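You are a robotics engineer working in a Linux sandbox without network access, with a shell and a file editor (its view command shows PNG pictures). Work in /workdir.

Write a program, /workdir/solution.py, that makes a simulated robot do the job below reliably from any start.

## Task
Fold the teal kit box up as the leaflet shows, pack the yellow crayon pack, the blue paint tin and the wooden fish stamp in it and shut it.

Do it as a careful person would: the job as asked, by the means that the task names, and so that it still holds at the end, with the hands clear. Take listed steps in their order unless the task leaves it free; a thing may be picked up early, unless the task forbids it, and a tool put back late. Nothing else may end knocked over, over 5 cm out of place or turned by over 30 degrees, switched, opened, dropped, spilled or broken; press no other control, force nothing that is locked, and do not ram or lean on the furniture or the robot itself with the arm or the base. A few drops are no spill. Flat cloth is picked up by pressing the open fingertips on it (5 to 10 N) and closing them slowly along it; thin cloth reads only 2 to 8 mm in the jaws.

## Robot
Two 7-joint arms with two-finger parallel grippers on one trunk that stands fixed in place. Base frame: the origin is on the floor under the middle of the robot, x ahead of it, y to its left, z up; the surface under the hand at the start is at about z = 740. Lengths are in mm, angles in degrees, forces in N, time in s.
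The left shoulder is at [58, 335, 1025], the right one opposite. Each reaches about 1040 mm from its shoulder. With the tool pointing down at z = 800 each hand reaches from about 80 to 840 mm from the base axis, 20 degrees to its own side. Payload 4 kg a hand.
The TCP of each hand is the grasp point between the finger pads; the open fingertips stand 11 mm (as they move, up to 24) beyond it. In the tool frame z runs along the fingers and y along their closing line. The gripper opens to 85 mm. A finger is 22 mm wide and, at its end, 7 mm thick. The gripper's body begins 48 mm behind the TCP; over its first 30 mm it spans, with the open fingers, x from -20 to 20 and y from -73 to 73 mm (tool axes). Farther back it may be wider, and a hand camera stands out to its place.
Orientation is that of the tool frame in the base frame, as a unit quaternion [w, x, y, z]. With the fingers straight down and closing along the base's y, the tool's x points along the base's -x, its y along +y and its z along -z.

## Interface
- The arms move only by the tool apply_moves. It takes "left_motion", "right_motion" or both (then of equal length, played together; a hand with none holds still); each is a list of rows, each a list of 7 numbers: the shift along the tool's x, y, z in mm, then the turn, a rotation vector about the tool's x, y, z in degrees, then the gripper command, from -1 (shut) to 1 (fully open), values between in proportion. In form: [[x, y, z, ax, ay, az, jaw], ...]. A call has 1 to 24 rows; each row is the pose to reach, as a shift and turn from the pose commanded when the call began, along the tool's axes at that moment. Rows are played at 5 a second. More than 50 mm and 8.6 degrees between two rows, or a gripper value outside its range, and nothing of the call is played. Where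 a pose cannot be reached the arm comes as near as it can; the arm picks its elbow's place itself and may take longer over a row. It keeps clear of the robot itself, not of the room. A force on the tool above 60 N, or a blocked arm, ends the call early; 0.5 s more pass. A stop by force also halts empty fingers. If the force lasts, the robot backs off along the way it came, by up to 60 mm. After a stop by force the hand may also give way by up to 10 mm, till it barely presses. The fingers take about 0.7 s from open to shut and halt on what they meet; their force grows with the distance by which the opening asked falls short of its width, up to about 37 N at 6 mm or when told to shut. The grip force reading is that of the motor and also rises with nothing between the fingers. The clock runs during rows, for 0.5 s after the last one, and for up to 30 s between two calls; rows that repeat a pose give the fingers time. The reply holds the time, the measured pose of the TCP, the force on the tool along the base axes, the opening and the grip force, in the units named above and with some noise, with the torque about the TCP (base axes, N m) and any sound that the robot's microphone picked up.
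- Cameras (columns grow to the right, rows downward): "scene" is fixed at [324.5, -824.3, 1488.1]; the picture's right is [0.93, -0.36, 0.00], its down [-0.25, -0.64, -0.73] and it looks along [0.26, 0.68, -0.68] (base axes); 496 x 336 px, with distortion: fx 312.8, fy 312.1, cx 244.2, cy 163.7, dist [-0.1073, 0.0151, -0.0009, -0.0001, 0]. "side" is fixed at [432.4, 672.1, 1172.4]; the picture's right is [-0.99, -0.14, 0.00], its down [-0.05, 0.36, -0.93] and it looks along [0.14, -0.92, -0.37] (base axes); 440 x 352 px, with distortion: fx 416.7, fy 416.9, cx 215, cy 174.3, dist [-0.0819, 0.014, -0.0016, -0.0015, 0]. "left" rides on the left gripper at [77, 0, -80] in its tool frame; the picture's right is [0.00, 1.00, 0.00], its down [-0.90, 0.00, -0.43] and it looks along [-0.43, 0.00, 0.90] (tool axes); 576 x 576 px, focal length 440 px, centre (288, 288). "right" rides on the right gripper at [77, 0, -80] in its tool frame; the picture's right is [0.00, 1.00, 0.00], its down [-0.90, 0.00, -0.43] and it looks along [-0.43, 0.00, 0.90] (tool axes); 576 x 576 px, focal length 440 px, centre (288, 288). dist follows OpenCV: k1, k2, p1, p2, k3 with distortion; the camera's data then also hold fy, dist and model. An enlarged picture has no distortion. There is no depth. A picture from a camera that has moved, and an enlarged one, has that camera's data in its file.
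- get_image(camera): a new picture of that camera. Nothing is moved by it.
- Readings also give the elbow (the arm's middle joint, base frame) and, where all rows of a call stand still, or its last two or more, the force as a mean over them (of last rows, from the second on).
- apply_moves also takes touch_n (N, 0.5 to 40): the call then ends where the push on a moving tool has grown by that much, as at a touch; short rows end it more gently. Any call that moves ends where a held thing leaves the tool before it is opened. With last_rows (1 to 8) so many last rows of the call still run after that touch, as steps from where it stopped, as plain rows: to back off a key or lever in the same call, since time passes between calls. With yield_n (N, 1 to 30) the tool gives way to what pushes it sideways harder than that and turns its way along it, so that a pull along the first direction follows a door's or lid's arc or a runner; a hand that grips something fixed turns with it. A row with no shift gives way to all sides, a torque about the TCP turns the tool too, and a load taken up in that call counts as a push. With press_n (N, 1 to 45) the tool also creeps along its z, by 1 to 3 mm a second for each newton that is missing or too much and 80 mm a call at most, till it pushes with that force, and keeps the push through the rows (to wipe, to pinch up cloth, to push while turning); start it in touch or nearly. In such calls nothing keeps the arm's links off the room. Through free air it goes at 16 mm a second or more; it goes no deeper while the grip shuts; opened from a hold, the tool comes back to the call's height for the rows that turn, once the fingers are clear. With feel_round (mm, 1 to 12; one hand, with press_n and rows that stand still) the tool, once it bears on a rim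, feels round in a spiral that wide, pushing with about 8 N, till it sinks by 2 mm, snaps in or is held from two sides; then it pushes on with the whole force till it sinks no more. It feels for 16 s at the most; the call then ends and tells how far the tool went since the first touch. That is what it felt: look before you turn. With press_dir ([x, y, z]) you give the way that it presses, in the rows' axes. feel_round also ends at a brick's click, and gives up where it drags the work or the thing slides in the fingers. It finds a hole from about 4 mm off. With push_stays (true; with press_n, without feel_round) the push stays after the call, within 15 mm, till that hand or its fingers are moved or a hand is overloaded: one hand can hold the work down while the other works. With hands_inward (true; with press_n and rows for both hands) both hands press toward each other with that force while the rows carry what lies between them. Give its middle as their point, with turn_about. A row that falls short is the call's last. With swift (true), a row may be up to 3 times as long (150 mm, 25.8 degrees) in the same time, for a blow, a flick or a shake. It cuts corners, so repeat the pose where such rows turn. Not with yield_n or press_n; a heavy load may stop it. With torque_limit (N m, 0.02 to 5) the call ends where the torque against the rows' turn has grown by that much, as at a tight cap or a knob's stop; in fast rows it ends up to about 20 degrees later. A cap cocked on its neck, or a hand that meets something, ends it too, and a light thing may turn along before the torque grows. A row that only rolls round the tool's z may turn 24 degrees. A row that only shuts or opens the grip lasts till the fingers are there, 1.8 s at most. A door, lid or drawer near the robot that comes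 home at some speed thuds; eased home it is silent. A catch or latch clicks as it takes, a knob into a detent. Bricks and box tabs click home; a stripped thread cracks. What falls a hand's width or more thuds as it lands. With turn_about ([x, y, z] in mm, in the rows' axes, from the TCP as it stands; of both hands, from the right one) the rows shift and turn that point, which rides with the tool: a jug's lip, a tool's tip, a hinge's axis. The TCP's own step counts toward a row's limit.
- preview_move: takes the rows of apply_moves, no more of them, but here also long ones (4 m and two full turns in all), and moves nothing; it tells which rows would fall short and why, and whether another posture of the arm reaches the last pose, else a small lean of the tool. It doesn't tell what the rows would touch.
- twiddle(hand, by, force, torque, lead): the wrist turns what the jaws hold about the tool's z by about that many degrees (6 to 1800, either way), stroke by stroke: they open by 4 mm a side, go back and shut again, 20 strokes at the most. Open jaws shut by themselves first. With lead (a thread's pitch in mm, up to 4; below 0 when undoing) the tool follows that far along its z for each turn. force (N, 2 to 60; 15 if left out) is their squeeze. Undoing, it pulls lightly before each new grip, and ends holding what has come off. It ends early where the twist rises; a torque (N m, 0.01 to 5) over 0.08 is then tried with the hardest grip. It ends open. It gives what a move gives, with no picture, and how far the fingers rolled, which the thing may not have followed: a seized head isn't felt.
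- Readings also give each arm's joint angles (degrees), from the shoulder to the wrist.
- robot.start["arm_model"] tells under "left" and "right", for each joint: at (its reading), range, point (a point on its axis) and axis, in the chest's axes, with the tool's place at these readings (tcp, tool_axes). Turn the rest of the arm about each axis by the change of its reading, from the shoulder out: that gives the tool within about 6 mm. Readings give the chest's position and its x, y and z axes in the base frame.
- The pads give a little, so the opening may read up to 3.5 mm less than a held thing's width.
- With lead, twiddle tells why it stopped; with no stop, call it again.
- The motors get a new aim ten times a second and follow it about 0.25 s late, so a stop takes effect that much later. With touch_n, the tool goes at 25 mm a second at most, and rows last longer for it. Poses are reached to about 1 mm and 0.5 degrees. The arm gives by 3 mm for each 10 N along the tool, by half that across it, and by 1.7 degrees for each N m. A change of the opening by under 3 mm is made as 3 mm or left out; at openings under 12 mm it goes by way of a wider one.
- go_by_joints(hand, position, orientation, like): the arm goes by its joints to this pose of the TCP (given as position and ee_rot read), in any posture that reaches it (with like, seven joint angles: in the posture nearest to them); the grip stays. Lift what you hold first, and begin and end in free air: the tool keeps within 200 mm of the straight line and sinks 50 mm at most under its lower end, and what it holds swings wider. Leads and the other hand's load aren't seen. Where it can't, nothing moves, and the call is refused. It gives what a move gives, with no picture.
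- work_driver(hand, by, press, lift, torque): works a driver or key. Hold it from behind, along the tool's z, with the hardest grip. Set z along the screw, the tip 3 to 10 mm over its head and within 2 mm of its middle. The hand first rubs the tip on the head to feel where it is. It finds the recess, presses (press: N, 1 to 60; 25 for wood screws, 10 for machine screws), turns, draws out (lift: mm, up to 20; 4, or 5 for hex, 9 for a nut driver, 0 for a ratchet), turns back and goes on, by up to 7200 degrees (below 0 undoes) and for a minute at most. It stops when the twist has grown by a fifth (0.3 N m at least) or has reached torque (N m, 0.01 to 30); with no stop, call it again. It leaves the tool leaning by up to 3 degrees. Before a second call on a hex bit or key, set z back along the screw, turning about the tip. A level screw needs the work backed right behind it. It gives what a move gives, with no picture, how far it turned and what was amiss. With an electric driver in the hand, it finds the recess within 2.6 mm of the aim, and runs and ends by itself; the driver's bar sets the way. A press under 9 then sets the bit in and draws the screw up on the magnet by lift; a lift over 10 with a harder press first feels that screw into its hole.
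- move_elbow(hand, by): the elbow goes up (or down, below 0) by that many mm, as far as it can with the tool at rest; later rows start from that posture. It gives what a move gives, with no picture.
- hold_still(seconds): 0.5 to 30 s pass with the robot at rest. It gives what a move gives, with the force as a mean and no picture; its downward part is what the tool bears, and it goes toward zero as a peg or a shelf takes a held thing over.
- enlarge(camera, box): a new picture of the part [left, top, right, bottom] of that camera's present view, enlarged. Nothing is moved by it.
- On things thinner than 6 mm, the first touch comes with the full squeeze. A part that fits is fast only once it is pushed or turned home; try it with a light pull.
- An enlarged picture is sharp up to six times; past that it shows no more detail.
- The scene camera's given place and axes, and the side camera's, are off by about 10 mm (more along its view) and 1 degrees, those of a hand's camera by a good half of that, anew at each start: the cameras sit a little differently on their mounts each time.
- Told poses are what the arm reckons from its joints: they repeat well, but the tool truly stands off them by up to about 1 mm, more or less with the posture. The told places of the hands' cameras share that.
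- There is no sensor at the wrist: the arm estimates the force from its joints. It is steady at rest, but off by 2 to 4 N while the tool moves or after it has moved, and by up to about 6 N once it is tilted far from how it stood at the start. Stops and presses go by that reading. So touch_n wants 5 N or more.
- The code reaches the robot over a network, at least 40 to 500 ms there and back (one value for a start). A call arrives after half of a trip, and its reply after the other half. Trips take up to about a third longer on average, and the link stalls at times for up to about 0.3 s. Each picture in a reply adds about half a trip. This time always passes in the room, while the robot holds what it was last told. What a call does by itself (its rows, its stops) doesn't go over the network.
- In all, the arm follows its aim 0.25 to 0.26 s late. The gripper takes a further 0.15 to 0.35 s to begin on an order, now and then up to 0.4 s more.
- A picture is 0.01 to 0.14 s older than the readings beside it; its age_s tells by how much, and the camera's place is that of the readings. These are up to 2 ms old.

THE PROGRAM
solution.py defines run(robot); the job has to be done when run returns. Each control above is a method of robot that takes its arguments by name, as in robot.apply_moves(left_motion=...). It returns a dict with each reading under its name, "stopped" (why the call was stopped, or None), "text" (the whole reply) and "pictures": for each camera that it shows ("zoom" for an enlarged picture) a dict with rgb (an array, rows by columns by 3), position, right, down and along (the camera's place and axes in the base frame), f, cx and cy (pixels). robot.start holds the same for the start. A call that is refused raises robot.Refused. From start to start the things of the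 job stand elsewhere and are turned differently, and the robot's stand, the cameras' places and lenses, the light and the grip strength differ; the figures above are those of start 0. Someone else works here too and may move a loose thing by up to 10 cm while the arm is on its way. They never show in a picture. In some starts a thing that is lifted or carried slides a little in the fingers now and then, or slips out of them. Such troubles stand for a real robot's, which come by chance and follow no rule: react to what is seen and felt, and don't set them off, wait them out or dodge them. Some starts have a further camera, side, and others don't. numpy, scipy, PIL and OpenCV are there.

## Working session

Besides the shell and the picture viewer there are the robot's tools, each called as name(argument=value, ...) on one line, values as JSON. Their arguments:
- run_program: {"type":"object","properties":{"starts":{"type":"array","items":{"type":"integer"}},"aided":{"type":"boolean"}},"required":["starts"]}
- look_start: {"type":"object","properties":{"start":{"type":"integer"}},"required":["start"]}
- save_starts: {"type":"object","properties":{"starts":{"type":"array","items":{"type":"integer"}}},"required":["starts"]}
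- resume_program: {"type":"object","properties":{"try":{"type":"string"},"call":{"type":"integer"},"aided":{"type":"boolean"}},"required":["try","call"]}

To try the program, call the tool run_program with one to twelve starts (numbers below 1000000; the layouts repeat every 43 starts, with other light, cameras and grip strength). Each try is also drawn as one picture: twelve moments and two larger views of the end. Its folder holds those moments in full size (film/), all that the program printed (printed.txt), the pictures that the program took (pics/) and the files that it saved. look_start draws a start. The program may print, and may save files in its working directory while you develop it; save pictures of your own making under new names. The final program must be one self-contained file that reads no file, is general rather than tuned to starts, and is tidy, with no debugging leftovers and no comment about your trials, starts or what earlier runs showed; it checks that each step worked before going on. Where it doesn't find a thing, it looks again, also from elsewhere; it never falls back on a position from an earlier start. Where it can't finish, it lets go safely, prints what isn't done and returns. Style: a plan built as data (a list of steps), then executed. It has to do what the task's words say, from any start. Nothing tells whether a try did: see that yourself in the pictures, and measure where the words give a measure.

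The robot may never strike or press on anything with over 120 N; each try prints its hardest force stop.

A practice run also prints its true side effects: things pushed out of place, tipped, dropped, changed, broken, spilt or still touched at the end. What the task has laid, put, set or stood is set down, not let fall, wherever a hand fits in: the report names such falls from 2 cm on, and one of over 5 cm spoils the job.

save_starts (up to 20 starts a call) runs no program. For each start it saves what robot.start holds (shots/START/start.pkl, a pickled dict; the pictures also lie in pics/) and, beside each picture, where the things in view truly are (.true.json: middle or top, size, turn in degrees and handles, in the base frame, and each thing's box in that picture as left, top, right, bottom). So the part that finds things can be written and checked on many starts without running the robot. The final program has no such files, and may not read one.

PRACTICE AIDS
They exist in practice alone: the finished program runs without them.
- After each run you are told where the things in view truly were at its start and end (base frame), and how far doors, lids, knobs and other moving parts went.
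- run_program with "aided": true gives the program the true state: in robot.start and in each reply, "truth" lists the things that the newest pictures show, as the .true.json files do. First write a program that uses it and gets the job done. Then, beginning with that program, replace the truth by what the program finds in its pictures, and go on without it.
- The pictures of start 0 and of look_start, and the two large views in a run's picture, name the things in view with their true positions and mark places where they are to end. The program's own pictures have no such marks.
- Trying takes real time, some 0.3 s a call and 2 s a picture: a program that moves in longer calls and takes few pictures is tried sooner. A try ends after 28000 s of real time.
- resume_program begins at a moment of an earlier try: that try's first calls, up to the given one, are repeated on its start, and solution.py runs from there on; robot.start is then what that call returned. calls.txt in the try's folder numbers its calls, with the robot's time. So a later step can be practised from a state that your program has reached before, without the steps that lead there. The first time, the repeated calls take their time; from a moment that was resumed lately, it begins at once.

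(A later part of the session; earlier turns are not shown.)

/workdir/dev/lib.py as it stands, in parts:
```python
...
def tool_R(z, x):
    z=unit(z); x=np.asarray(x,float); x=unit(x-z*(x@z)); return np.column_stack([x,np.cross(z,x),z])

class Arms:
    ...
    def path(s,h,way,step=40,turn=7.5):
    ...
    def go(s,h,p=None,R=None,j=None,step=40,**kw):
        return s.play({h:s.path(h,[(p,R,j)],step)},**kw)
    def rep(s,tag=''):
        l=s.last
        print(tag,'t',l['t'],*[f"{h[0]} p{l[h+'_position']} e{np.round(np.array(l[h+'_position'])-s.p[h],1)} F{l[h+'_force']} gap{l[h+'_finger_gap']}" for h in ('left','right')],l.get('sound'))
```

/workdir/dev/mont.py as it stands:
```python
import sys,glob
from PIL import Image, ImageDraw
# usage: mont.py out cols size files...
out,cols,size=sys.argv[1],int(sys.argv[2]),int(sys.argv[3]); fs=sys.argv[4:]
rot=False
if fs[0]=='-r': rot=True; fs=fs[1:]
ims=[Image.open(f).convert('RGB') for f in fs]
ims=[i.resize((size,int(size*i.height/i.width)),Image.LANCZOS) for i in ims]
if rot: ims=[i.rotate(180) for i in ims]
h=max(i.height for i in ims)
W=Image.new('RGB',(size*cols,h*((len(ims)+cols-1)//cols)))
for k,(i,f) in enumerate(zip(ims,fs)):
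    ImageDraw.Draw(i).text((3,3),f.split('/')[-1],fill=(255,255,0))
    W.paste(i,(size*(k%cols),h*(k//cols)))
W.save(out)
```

View /workdir/dev/m.png

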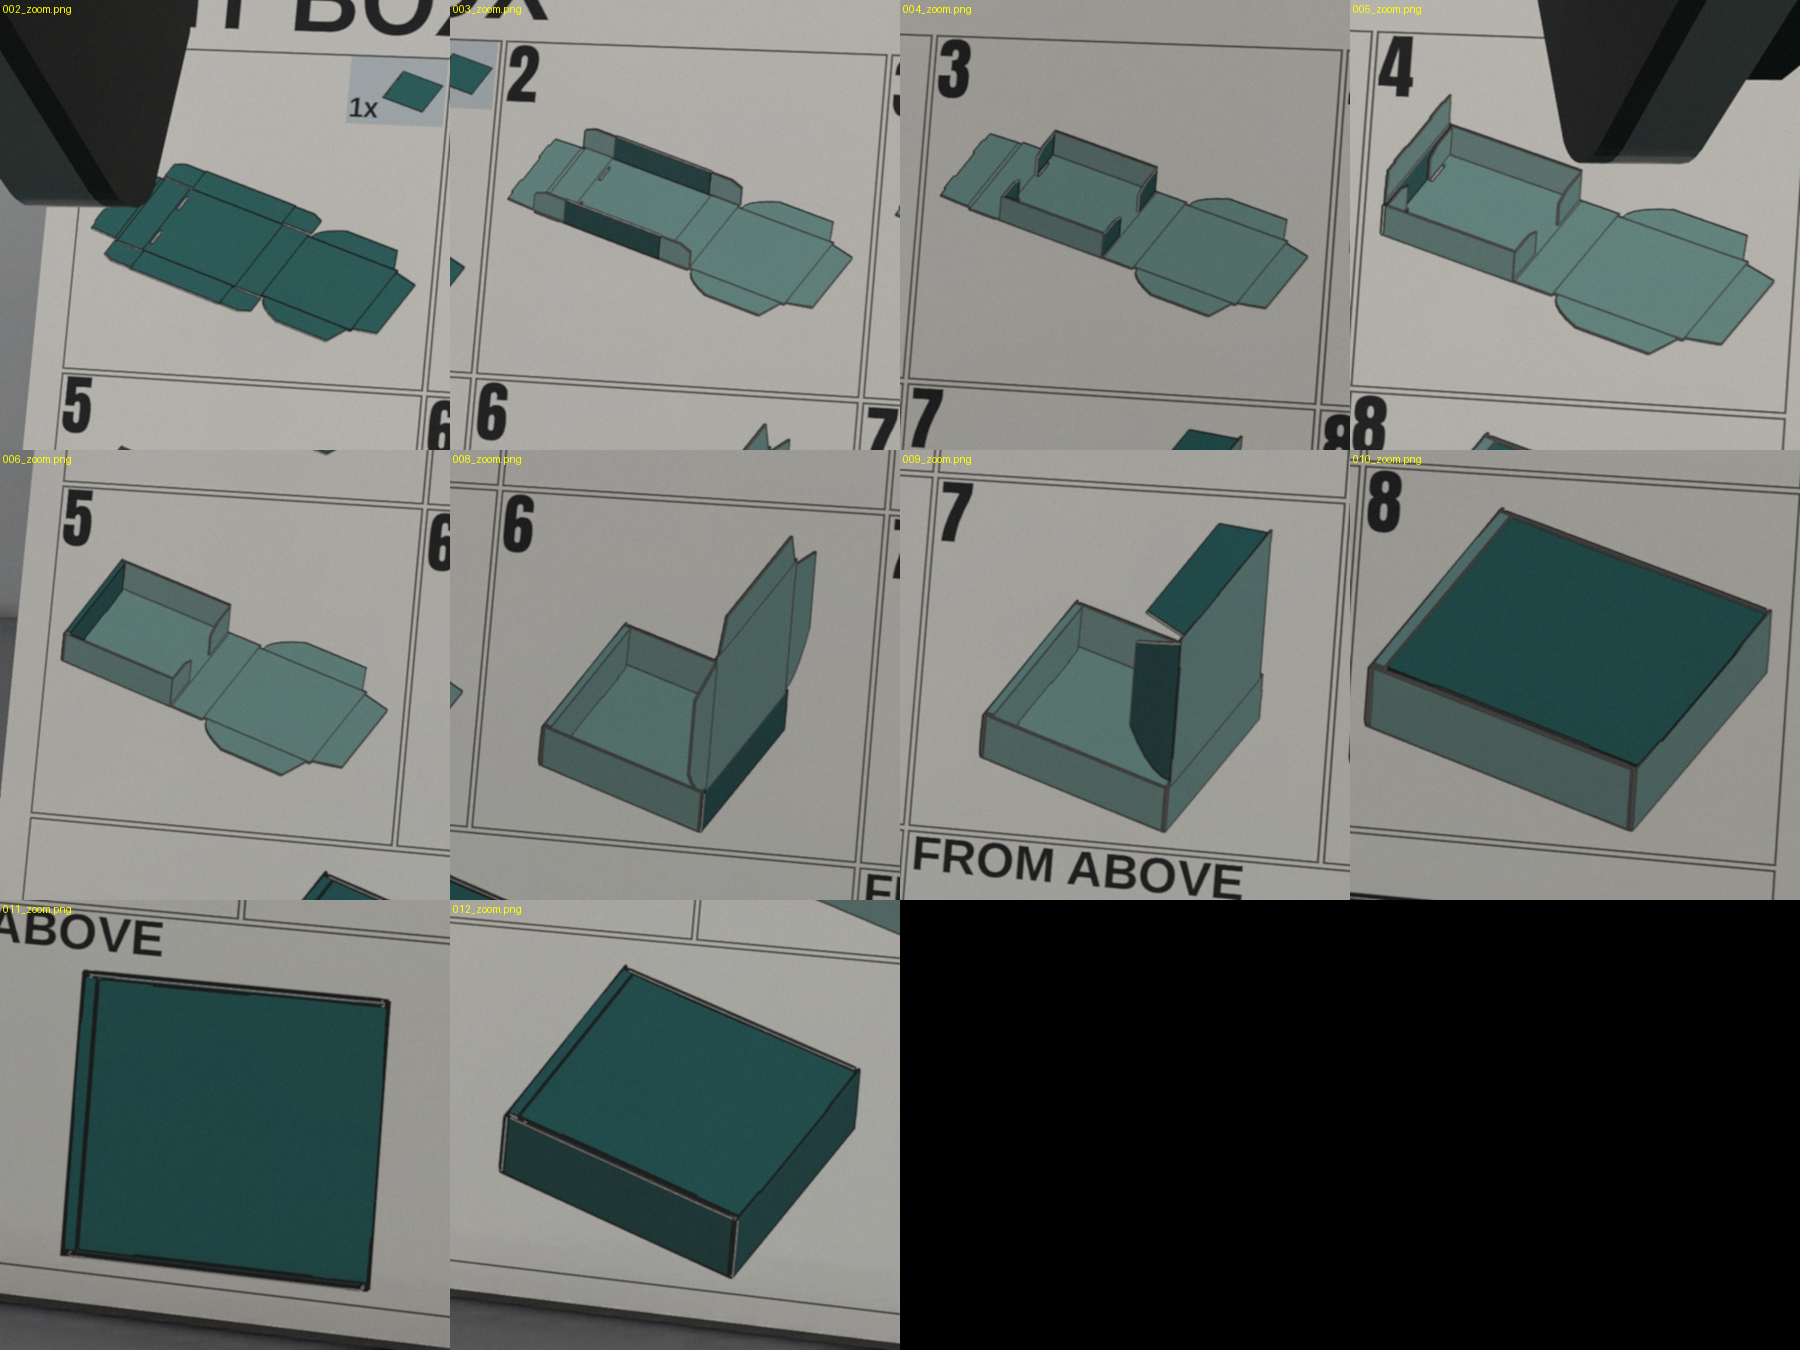

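View /workdir/dev/m2.png

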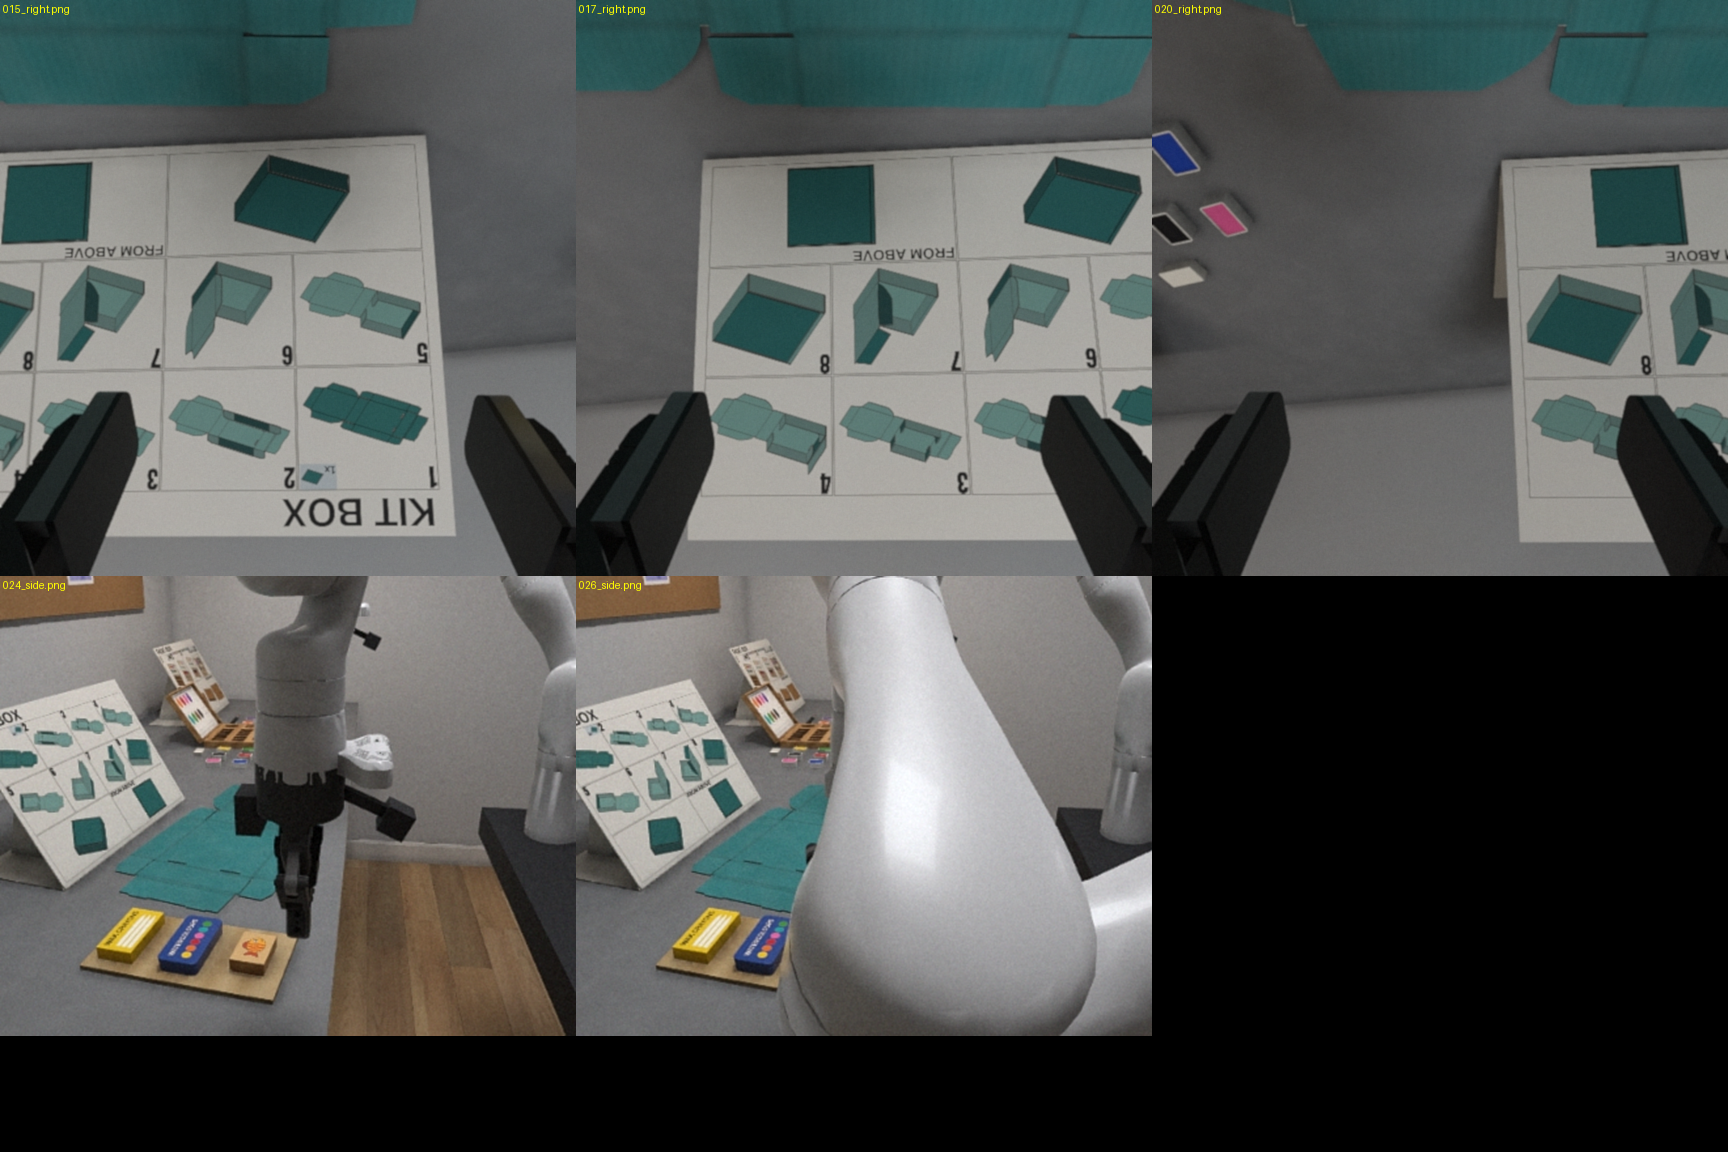

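```bash
cd /workdir; pip list 2>/dev/null | head -30; cat > dev/geo.py <<'E'
import json,glob,numpy as np,collections
acc=collections.defaultdict(list)
for s in range(43):
    th={}
    for f in glob.glob(f'shots/{s}/pics/*.true.json'):
        for t in json.load(open(f))['things']: th[t['name']]=t
    c=np.array(th['teal kit box']['centre'][:2])
    P=np.array([t['centre'][:2] for n,t in th.items() if n in('teal kit box lid','teal kit box back wall','teal kit box front wall','teal kit box wall top','teal kit box inner wall','teal kit box lid flap','teal kit box')])
    u=np.linalg.svd(P-P.mean(0))[2][0]; u*=np.sign(u[1]); X=np.array([u[1],-u[0]])
    for n,t in th.items():
        if 'pivot' in t:
            for k in('pivot','centre'): acc[n,k].append([(t[k][:2]-c)@X,(t[k][:2]-c)@u])
            if 'handles' in t: acc[n,'h'].append([(t['handles'][0][:2]-c)@X,(t['handles'][0][:2]-c)@u])
for k in sorted(acc): print(k,len(acc[k]),np.mean(acc[k],0).round(1),np.std(acc[k],0).round(1))
E
python3 dev/geo.py
cat > dev/e1.py <<'E'
def run(robot):
    A=Arms(robot)
    c=np.array([666,-200,741.]); a=np.radians(-12); X=np.array([np.cos(a),np.sin(a),0]); Y=np.array([-np.sin(a),np.cos(a),0])
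    up=np.array([0,0,1.])
    R=tool_R(-0.43*X-0.9026*up,-X)
    for vv in (110,-70,-260):
        cam=c+vv*Y+np.array([0,0,330])+X*40
        A.go('right',cam-R@np.array([77,0,-80]),R); A.rep()
        robot.get_image(camera='right')
    A.go('right',[500,-300,1000],tool_R([0,0,-1],[-1,0,0]))
    # the right hand, shut, seen by the left camera
    A.go('right',[420,-150,860],tool_R([0,0,-1],[-1,0,0]),j=-1)
    R=tool_R([0,-0.9,-0.43],[0,0,-1]); 
    R=tool_R([0,-0.9,-0.43],[0,0.43,-0.9])
    print(robot.preview_move(left_motion=[[*(A.R['left'].T@(np.array([420,100,900])-A.p['left'])),*Rot.from_matrix(A.R['left'].T@R).as_rotvec(degrees=True),1]])['text'])
    A.go('left',[420,100,900],R); A.rep()
    robot.get_image(camera='left')
    robot.enlarge(camera='left',box=[188,188,388,388])
    A.go('right',None,tool_R([0,0,-1],[0,1,0]),j=-1); A.rep()
    robot.get_image(camera='left')
    A.go('right',None,None,j=1)
    robot.get_image(camera='left')
E
cat dev/lib.py dev/e1.py > solution.py
```

```text
('teal kit box back wall', 'centre') 43 [  -0.  -123.4] [0.3 0.4]
('teal kit box back wall', 'pivot') 43 [  0.  -96.6] [0.4 0.5]
('teal kit box front wall', 'centre') 41 [-1.000e-01  1.233e+02] [0.4 0.4]
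('teal kit box front wall', 'pivot') 41 [-0.1 96.6] [0.4 0.5]
('teal kit box inner wall', 'centre') 30 [-1.000e-01  1.826e+02] [0.4 0.4]
('teal kit box inner wall', 'h') 30 [-2.000e-01  2.007e+02] [0.4 0.4]
('teal kit box inner wall', 'pivot') 30 [-1.000e-01  1.565e+02] [0.4 0.5]
('teal kit box left back ear', 'centre') 28 [ 118.  -122.4] [0.3 0.5]
('teal kit box left back ear', 'h') 28 [ 107.6 -145.1] [0.5 0.4]
('teal kit box left back ear', 'pivot') 28 [118.8 -93.1] [0.5 0.4]
('teal kit box left front ear', 'centre') 12 [117.8 122.5] [0.4 0.4]
('teal kit box left front ear', 'h') 12 [107.3 145.2] [0.4 0.5]
('teal kit box left front ear', 'pivot') 12 [118.6  93.2] [0.4 0.5]
('teal kit box left lid wing', 'centre') 5 [ 107.7 -245.1] [0.4 0.5]
('teal kit box left lid wing', 'h') 5 [ 123.9 -257.1] [0.4 0.4]
('teal kit box left lid wing', 'pivot') 5 [  86.8 -241.5] [0.4 0.3]
('teal kit box left side', 'centre') 36 [118.2  -0. ] [0.4 0.5]
('teal kit box left side', 'pivot') 36 [91.5 -0. ] [0.5 0.5]
('teal kit box lid', 'centre') 32 [-1.000e-01 -2.413e+02] [0.4 0.3]
('teal kit box lid', 'pivot') 32 [  -0.  -149.5] [0.4 0.5]
('teal kit box lid flap', 'centre') 1 [   0.  -354.3] [0. 0.]
('teal kit box lid flap', 'h') 1 [ 2.000e-01 -3.695e+02] [0. 0.]
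('teal kit box lid flap', 'pivot') 1 [   0.5 -332.6] [0. 0.]
('teal kit box right back ear', 'centre') 43 [-118.1 -122.6] [0.4 0.4]
('teal kit box right back ear', 'h') 43 [-113.8 -145.2] [0.4 0.5]
('teal kit box right back ear', 'pivot') 43 [-118.6  -93.3] [0.4 0.5]
('teal kit box right front ear', 'centre') 42 [-118.   122.5] [0.4 0.4]
('teal kit box right front ear', 'h') 42 [-113.8  145.2] [0.5 0.4]
('teal kit box right front ear', 'pivot') 42 [-118.9   93.2] [0.4 0.4]
('teal kit box right lid wing', 'centre') 32 [-108.  -244.9] [0.5 0.4]
('teal kit box right lid wing', 'h') 32 [-124.1 -257.1] [0.4 0.4]
('teal kit box right lid wing', 'pivot') 32 [ -87.1 -241.4] [0.4 0.4]
('teal kit box right side', 'centre') 43 [-118.2   -0. ] [0.4 0.5]
('teal kit box right side', 'pivot') 43 [-91.5  -0.1] [0.4 0.4]
('teal kit box wall top', 'centre') 39 [ -0.  153.1] [0.4 0.4]
('teal kit box wall top', 'pivot') 39 [-1.000e-01  1.495e+02] [0.5 0.4]
```

run_program(starts=[0])

```text
start 0: the program ran to its end; ended at 30 s after 16 calls; force stops 0; side effects: none; picture: runs/006_start0/film.png
truly, at the start (base frame, mm): teal kit box middle [666.0, -200.0, 741.0], turned 168.0 degrees; yellow crayon pack middle [717.0, 111.0, 757.0], turned -96.0 degrees; teal kit box inside top [666.0, -202.0, 743.0], turned 168.0 degrees; blue paint tin middle [632.0, 120.0, 757.0], turned -96.0 degrees; wooden fish stamp middle [550.0, 129.0, 758.0], turned -96.0 degrees; teal kit box right back ear middle [525.0, -296.0, 741.0], turned to 0.0 degrees (shut 90.0, open 0.0); teal kit box right side middle [551.0, -176.0, 741.0], turned to 0.0 degrees (shut 90.0, open 0.0); teal kit box right lid wing middle [510.0, -417.0, 741.0], turned to 0.0 degrees (shut 90.0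, open 0.0); teal kit box back wall middle [641.0, -321.0, 741.0], turned to -0.0 degrees (shut 90.0, open 0.0); goods board middle [632.0, 120.0, 744.0], turned -96.0 degrees; teal kit box right front ear middle [576.0, -56.0, 741.0], turned to -0.0 degrees (shut 90.0, open 0.0); teal kit box lid middle [616.0, -436.0, 741.0], turned to 0.0 degrees (shut 90.0, open 0.0); teal kit box front wall middle [692.0, -80.0, 741.0], turned to -0.0 degrees (shut 90.0, open 0.0); teal kit box left back ear middle [756.0, -345.0, 741.0], turned to 0.0 degrees (shut 90.0, open 0.0); teal kit box wall top middle [698.0, -51.0, 741.0], turned to -0.0 degrees (shut 90.0, open 0.0); teal kit box left side middle [782.0, -225.0, 741.0], turned to 0.0 degrees (shut 90.0, open 0.0)
truly, at the end (base frame, mm): teal kit box middle [666.0, -200.0, 741.0], turned 168.0 degrees; yellow crayon pack middle [717.0, 111.0, 757.0], turned -96.0 degrees; teal kit box inside top [666.0, -202.0, 743.0], turned 168.0 degrees; blue paint tin middle [632.0, 120.0, 757.0], turned -96.0 degrees; wooden fish stamp middle [550.0, 129.0, 758.0], turned -96.0 degrees; teal kit box right back ear middle [525.0, -296.0, 741.0], turned to 0.0 degrees (shut 90.0, open 0.0); teal kit box right side middle [551.0, -176.0, 741.0], turned to 0.0 degrees (shut 90.0, open 0.0); teal kit box right lid wing middle [510.0, -417.0, 741.0], turned to 0.0 degrees (shut 90.0, open 0.0); goods board middle [632.0, 120.0, 744.0], turned -96.0 degrees; teal kit box right front ear middle [576.0, -56.0, 741.0], turned to -0.0 degrees (shut 90.0, open 0.0); teal kit box back wall middle [641.0, -321.0, 741.0], turned to -0.0 degrees (shut 90.0, open 0.0); teal kit box lid middle [616.0, -436.0, 741.0], turned to 0.0 degrees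 (shut 90.0, open 0.0); teal kit box inner wall middle [704.0, -22.0, 741.0], turned to -0.0 degrees (shut 90.0, open 0.0); teal kit box wall top middle [698.0, -51.0, 741.0], turned to -0.0 degrees (shut 90.0, open 0.0); teal kit box front wall middle [692.0, -80.0, 741.0], turned to -0.0 degrees (shut 90.0, open 0.0); teal kit box lid flap middle [593.0, -547.0, 741.0], turned to 0.0 degrees (shut 90.0, open 0.0)
truly, parts that move: teal kit box right back ear turns from 90 (shut) to 0 (open) degrees: 0 at the start, 0 to 0 on the way, 0 at the end; teal kit box right side turns from 90 (shut) to 0 (open) degrees: 0 at the start, 0 to 0 on the way, 0 at the end; teal kit box right lid wing turns from 90 (shut) to 0 (open) degrees: 0 at the start, 0 to 0 on the way, 0 at the end; teal kit box back wall turns from 90 (shut) to 0 (open) degrees: -0 at the start, -0 to -0 on the way, -0 at the end; teal kit box right front ear turns from 90 (shut) to 0 (open) degrees: -0 at the start, -0 to -0 on the way, -0 at the end; teal kit box lid turns from 90 (shut) to 0 (open) degrees: 0 at the start, 0 to 0 on the way, 0 at the end; teal kit box front wall turns from 90 (shut) to 0 (open) degrees: -0 at the start, -0 to -0 on the way, -0 at the end; teal kit box left back ear turns from 90 (shut) to 0 (open) degrees: 0 at the start, 0 to 0 on the way, 0 at the end
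 t 2.8 l p[490.6, 235.2, 1052.4] e[ 0.  -0.3  0. ] F[-0.4, -0.7, 0.5] gap85.1 r p[643.7, -170.9, 996.1] e[-118.6  -62.9   30.4] F[-0.3, -1.7, 0.5] gap85.1 None
 t 6.2 l p[490.6, 235.3, 1052.4] e[ 0.  -0.2  0. ] F[-1.4, -0.4, 0.9] gap85.1 r p[622.1, -348.7, 994.1] e[-102.8  -64.6   28.4] F[0.7, 0.1, 1.3] gap85.1 None
 t 9.1 l p[490.7, 235.2, 1052.4] e[ 0.1 -0.3  0. ] F[-1.3, -0.9, 0.8] gap85.1 r p[598.7, -537.8, 991.4] e[-86.7 -67.9  25.7] F[-0.7, -0.7, 1.2] gap85.1 None
left hand would fall short: row 1 (row 1: joint 2, 7 at its end (1 is at the shoulder); short by 26.0 mm and 13.0 degrees; another posture of the arm reaches the last pose)
 t 21.4 l p[428.9, 117.6, 919.5] e[ 8.9 17.6 19.5] F[0.1, 1.2, 1.4] gap85.1 r p[332.3, -243.6, 829.8] e[-87.7 -93.6 -30.2] F[0.1, -1.7, 1.3] gap0.0 None
 t 26.2 l p[428.7, 117.5, 919.9] e[ 8.7 17.5 19.9] F[-0.2, 1.0, 1.3] gap85.1 r p[332.7, -243.7, 829.6] e[-87.3 -93.7 -30.4] F[0.5, -1.4, 0.9] gap0.0 None
```

```bash
cd /workdir; R=$(ls -d runs/* | tail -1); python3 dev/mont.py dev/m.png 3 576 $(ls $R/pics/*.png | grep -v /000_)
```

```text
(no output)
```

View /workdir/dev/m.png

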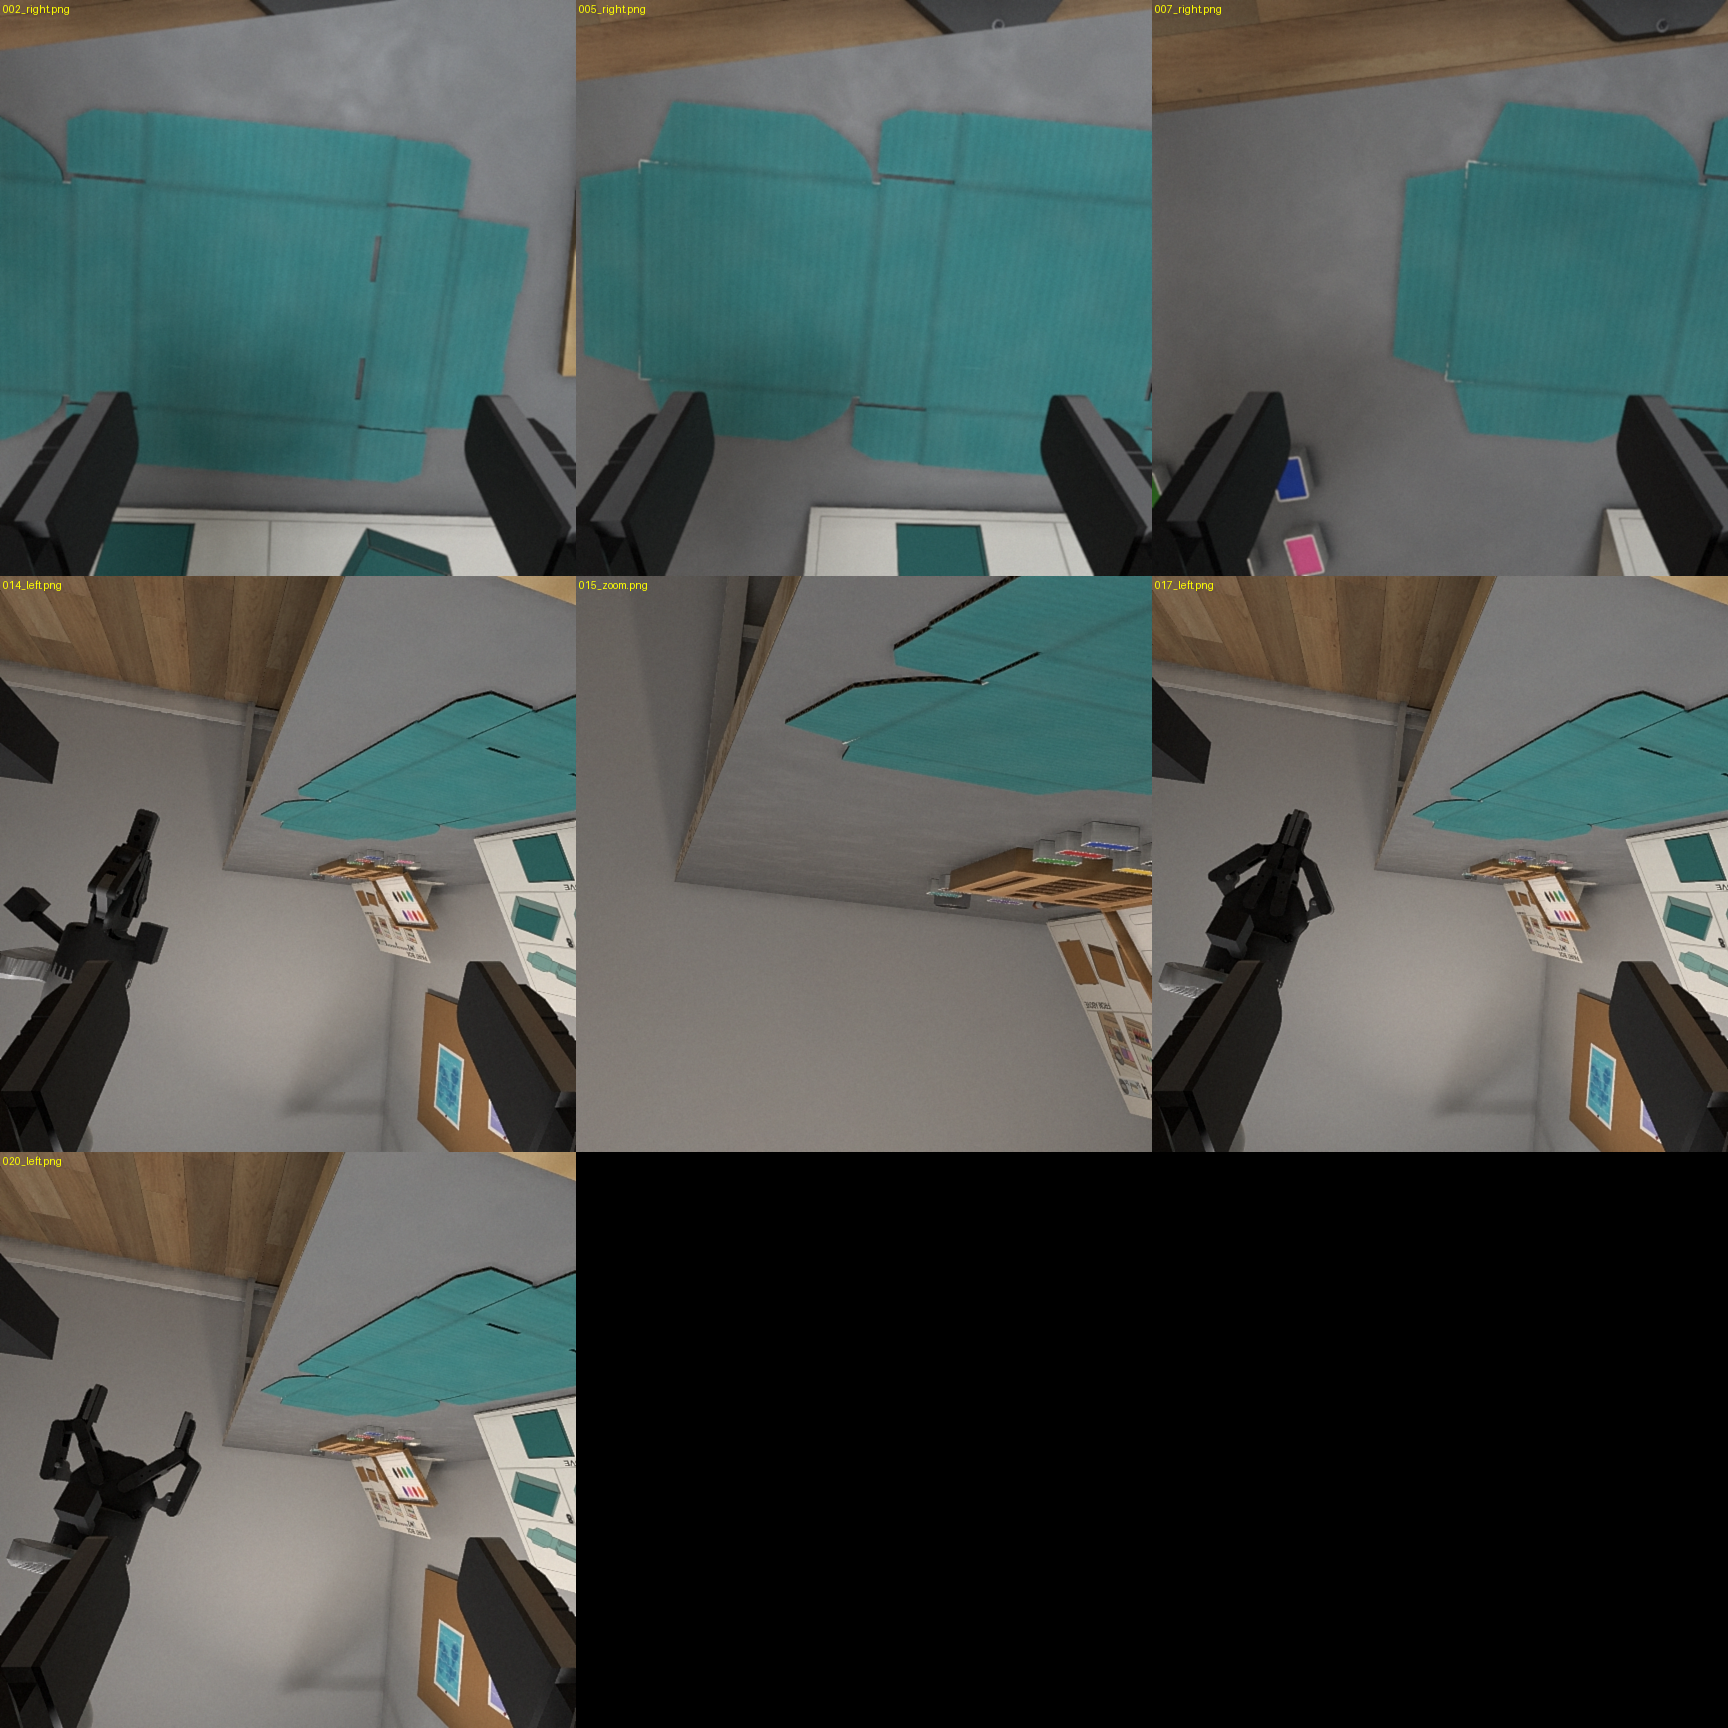

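```bash
cd /workdir; cat > dev/vis.py <<'E'
import json,numpy as np,cv2
from PIL import Image
def load(f):
    d=json.load(open(f[:-4]+'.json')); d['rgb']=np.array(Image.open(f).convert('RGB')); return d
def project(c,P):
    P=np.asarray(P,float)-c['position']
    z=P@np.array(c['along']); x=P@np.array(c['right'])/z; y=P@np.array(c['down'])/z
    if 'dist' in c:
        k1,k2,p1,p2,k3=c['dist']; r=x*x+y*y; g=1+k1*r+k2*r*r+k3*r**3
        x,y=x*g+2*p1*x*y+p2*(r+2*x*x),y*g+p1*(r+2*y*y)+2*p2*x*y
    return np.stack([c['cx']+c['f']*x,c['cy']+c.get('fy',c['f'])*y],-1)
E
cat > dev/rect.py <<'E'
import sys; sys.path.insert(0,'dev')
from vis import *
c=np.array([666,-200,743.]); a=np.radians(-12); X=np.array([np.cos(a),np.sin(a),0]); Y=np.array([-np.sin(a),np.cos(a),0])
S=4
outs=[]
for f,y0,y1 in (('002',-170,230),('007',-400,-100)):
    cam=load(f'runs/006_start0/pics/{f}_right.png')
    ys=np.arange(y0,y1,1/S); xs=np.arange(-160,160,1/S)
    P=c+xs[:,None,None]*X+ys[None,:,None]*Y
    uv=project(cam,P).astype(np.float32)-0.5
    im=cv2.remap(cam['rgb'],uv[...,0],uv[...,1],cv2.INTER_CUBIC)
    im=np.clip((im.astype(float)-30)*1.7,0,255).astype(np.uint8)
    for y in range(y0,y1,10):
        for x in range(-160,160,10):
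            cv2.circle(im,((y-y0)*S,(x+160)*S),2 if x%50==0 and y%50==0 else 1,(255,0,0) if x%50==0 and y%50==0 else (255,255,0),-1)
            if x%50==0 and y%50==0: cv2.putText(im,f'{x},{y}',((y-y0)*S+3,(x+160)*S-3),0,0.35,(255,0,0))
    Image.fromarray(im).save(f'dev/r{f}.png')
E
python3 dev/rect.py
```

```text
(no output)
```

View /workdir/dev/r002.png

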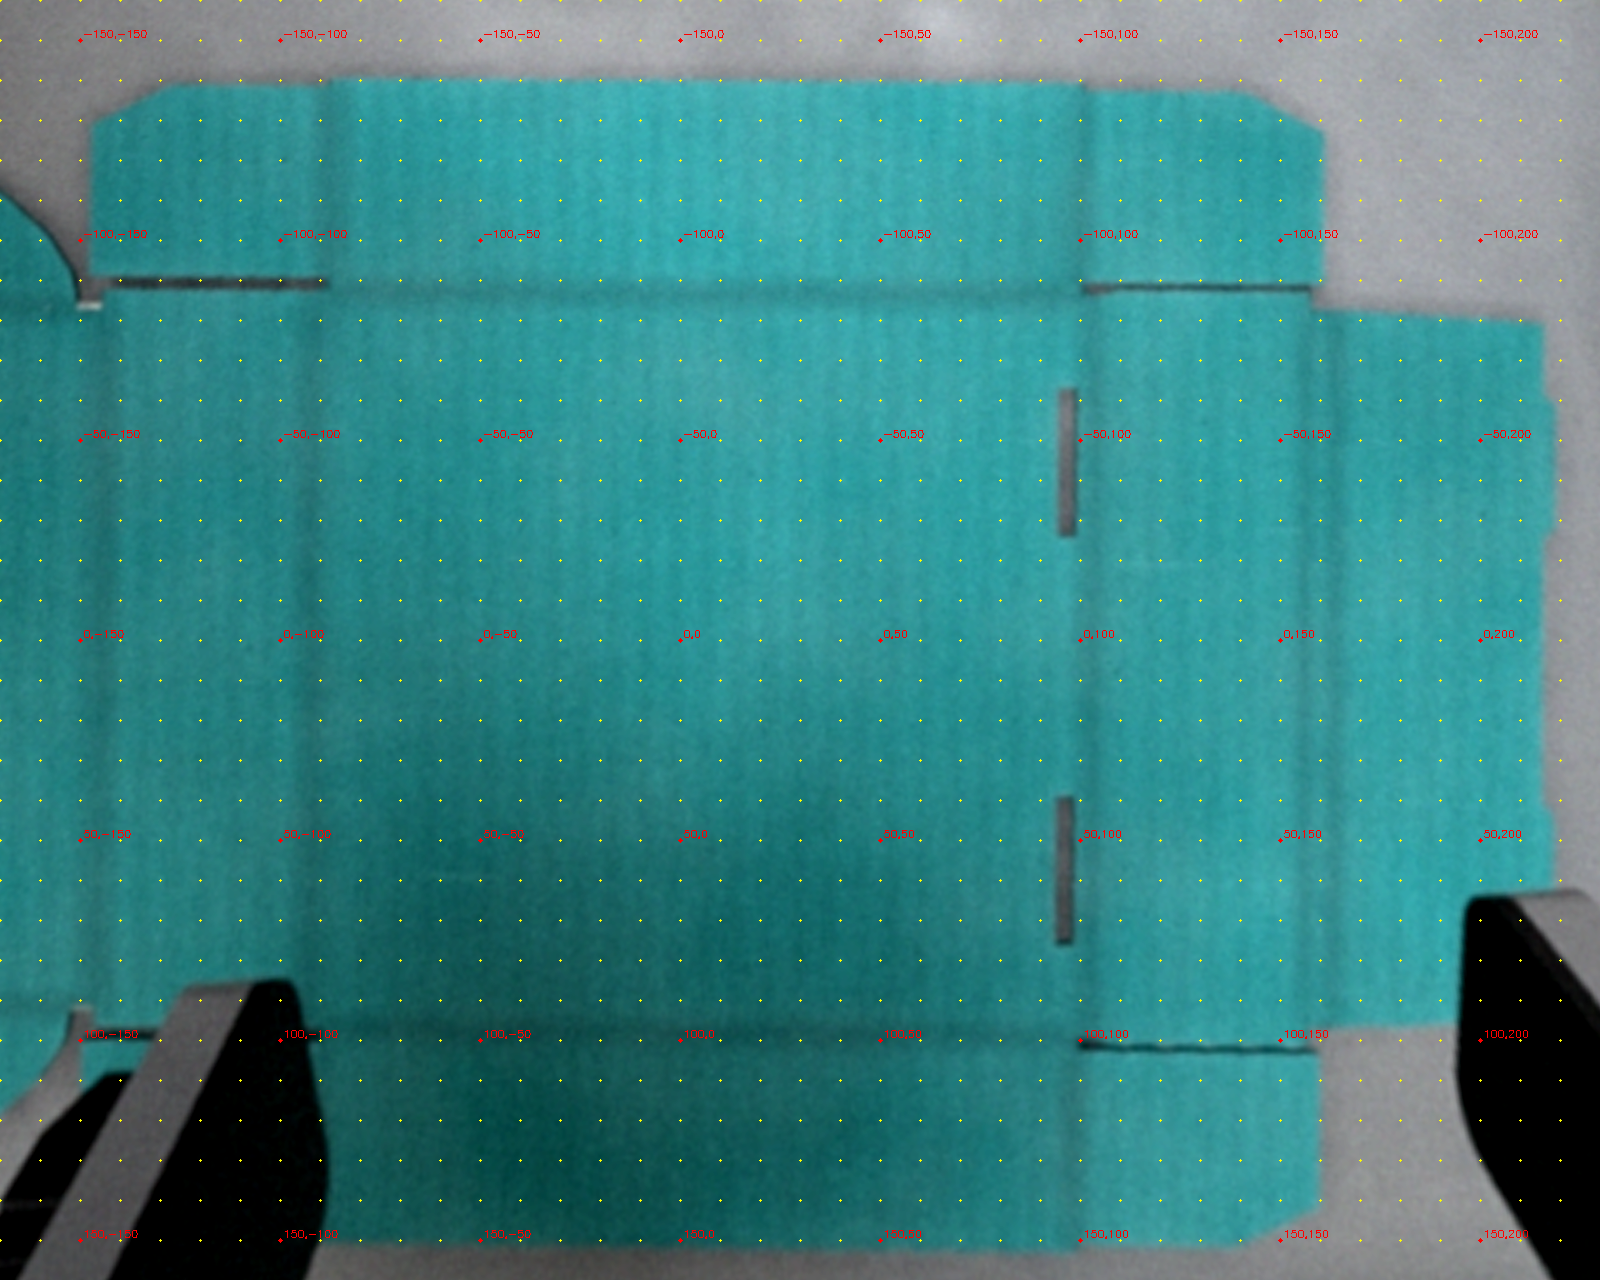

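View /workdir/dev/r007.png

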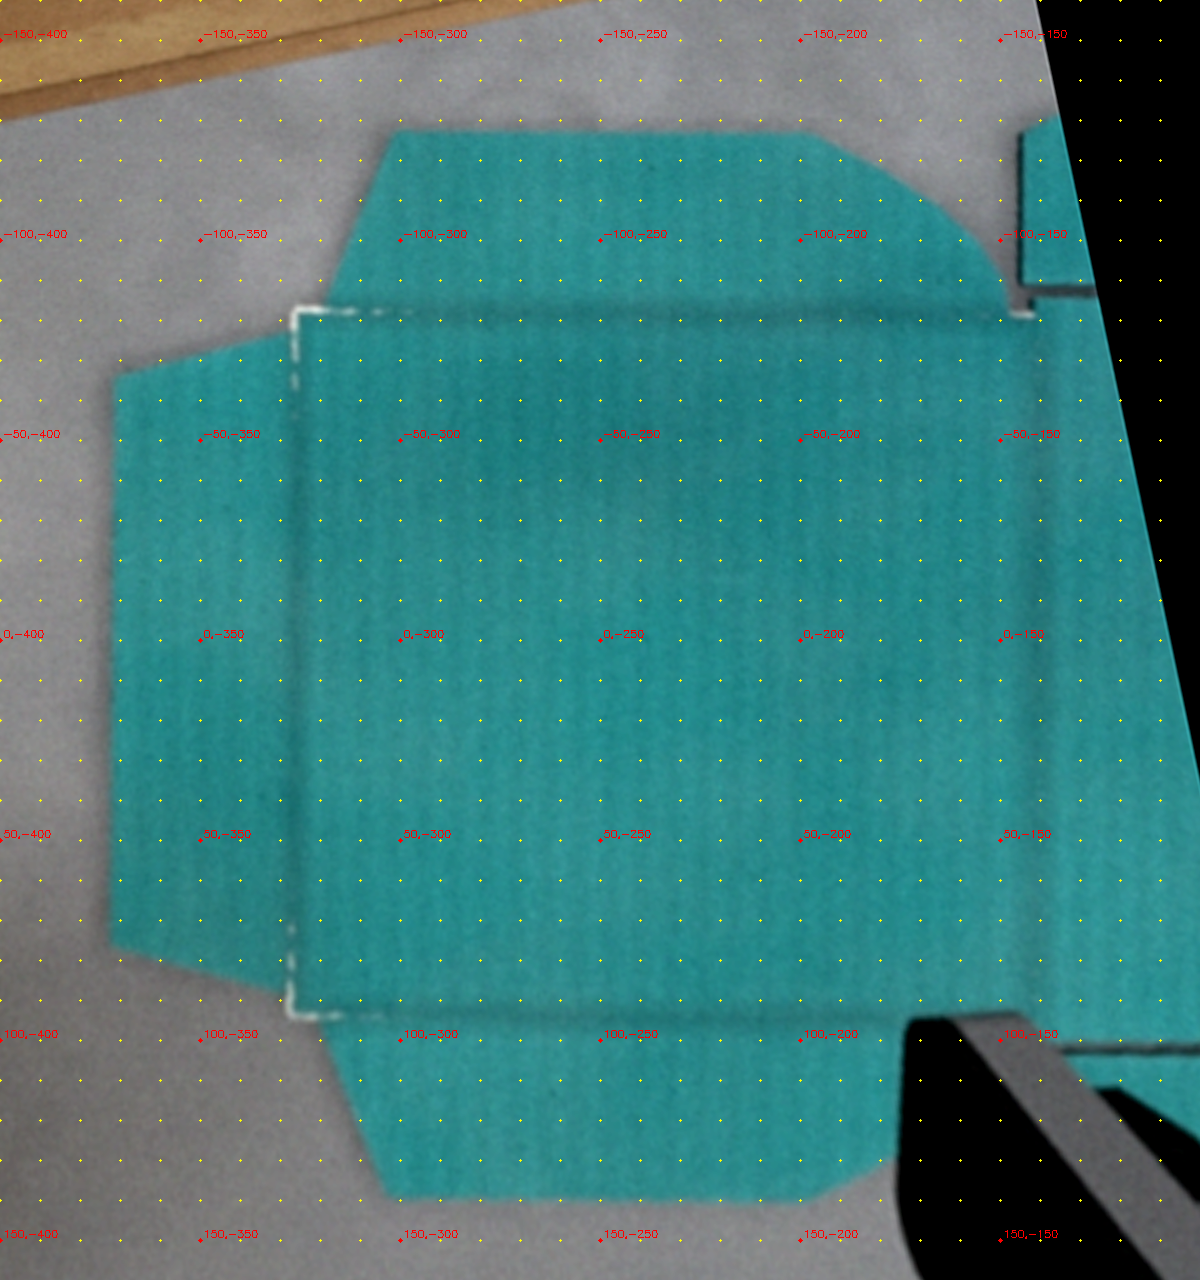

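```bash
cd /workdir; cat > dev/lib.py <<'E'
import math
import numpy as np
import cv2
from scipy.spatial.transform import Rotation as Rot, Slerp
np.set_printoptions(suppress=True,precision=1,linewidth=200)
UP=np.array([0,0,1.])
def quat_R(q):
    return Rot.from_quat([q[1], q[2], q[3], q[0]]).as_matrix()
def unit(v):
    v=np.asarray(v,float); return v/np.linalg.norm(v)
def tool_R(z, x):
    z=unit(z); x=np.asarray(x,float); x=unit(x-z*(x@z)); return np.column_stack([x,np.cross(z,x),z])
def rot(axis,deg): return Rot.from_rotvec(unit(axis)*np.radians(deg)).as_matrix()
def sind(a): return math.sin(math.radians(a))
def cosd(a): return math.cos(math.radians(a))
class Arms:
    def __init__(s, robot):
        s.r=robot; s.last=robot.start; s.p={}; s.R={}; s.th={}
        for h in ('left','right'): s.sync(h)
        s.j={h:min(1,robot.start[h+'_finger_gap']/85*2-1) for h in ('left','right')}
        s.upd()
    def upd(s):
        t=s.last.get('truth') or []
        if isinstance(t,dict): t=t['things']
        s.now={e['name'].replace('teal kit box','').strip():e for e in t}
        s.th.update(s.now)
    def sync(s,h):
        s.p[h]=np.array(s.last[h+'_position'],float); s.R[h]=quat_R(s.last[h+'_ee_rot'])
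    def path(s,h,way,step=40,turn=7.5):
        out=[]; p,R,j=s.p[h],s.R[h],s.j[h]
        for w in way:
            p2=p if w[0] is None else np.asarray(w[0],float); R2=R if len(w)<2 or w[1] is None else w[1]; j2=j if len(w)<3 or w[2] is None else w[2]
            rv=Rot.from_matrix(R.T@R2).as_rotvec()
            n=max(1,math.ceil(np.linalg.norm(p2-p)/step),math.ceil(np.degrees(np.linalg.norm(rv))/turn))
            for i in range(1,n+1):
                out.append((p+(p2-p)*i/n,R@Rot.from_rotvec(rv*i/n).as_matrix(),j2))
            p,R,j=p2,R2,j2
        return out
    def play(s,paths,**kw):
        n=max(len(v) for v in paths.values())
        paths={h:v+[v[-1]]*(n-len(v)) for h,v in paths.items()}
        for a in range(0,n,24):
            args={}
            for h,v in paths.items():
                args[h+'_motion']=[[*map(float,s.R[h].T@(p-s.p[h])),*map(float,Rot.from_matrix(s.R[h].T@R).as_rotvec(degrees=True)),float(j)] for p,R,j in v[a:a+24]]
            s.last=s.r.apply_moves(**args,**kw); s.upd()
            for h,v in paths.items():
                s.p[h],s.R[h],s.j[h]=v[a:a+24][-1]
            extra=[l for l in s.last['text'].split('\n') if not l.startswith(('t:','left_','right_','chest','left joints','right joints'))]
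            if extra: print('  TEXT',extra)
            if s.last['stopped']:
                for h in paths: s.sync(h)
                break
            for h in paths:
                if np.linalg.norm(s.last[h+'_position']-s.p[h])>12: print('  SHORT',h,s.last[h+'_position']-s.p[h]); s.sync(h)
        return s.last
    def go(s,h,p=None,R=None,j=None,step=40,**kw):
        return s.play({h:s.path(h,[(p,R,j)],step)},**kw)
    def way(s,h,way,step=40,**kw):
        return s.play({h:s.path(h,way,step)},**kw)
    def pic(s,c):
        s.last=s.r.get_image(camera=c); s.upd(); return s.last['pictures'][c]
    def frame(s):
        b=s.th['']; c=np.array(b['centre'],float); c[2]=740
        far=s.th.get('lid flap') or s.th.get('lid')
        a=b['yaw']-180
        s.c=c; s.B=rot(UP,a); s.yaw=a
    def W(s,x,y,z): return s.c+s.B@np.array([x,y,z],float)
    def rep(s,tag='',hands=('left','right')):
        l=s.last
        print(tag,'t',l['t'],*[f"{h[0]} p{s.B.T@(l[h+'_position']-s.c)} e{s.B.T@(np.array(l[h+'_position'])-s.p[h])} F{s.B.T@l[h+'_force']}" for h in hands],{k:v['now'] for k,v in s.now.items() if abs(v.get('now',0))>0.5},s.now.get('',{}).get('centre'),s.now.get('',{}).get('yaw'))
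E
cat > dev/e1.py <<'E'
def run(robot):
    A=Arms(robot); A.frame(); W=A.W; B=A.B
    RL=B@tool_R([0,-0.35,-1],[0,1,0])
    RL=B@tool_R([0,-0.35,-1],[-1,0,0])
    RR=B@tool_R([0,0,-1],[0,-1,0])
    A.play({'left':A.path('left',[(W(10,60,200),RL,-1),(W(10,60,45),)]),'right':A.path('right',[(W(-160,-40,200),RR,-1),(W(-160,-40,40),)])}); A.rep()
    print(A.last['text'])
    for z in (30,27,26,25,24,23,22):
        A.go('right',W(-160,-40,z)); A.rep(z)
    A.go('right',W(-160,-40,26))
    for z in (30,27,25,23,21,19):
        A.go('left',W(10,60,z)); A.rep(z)
    A.pic('right')
E
cat dev/lib.py dev/e1.py > solution.py
```

```text
(no output)
```

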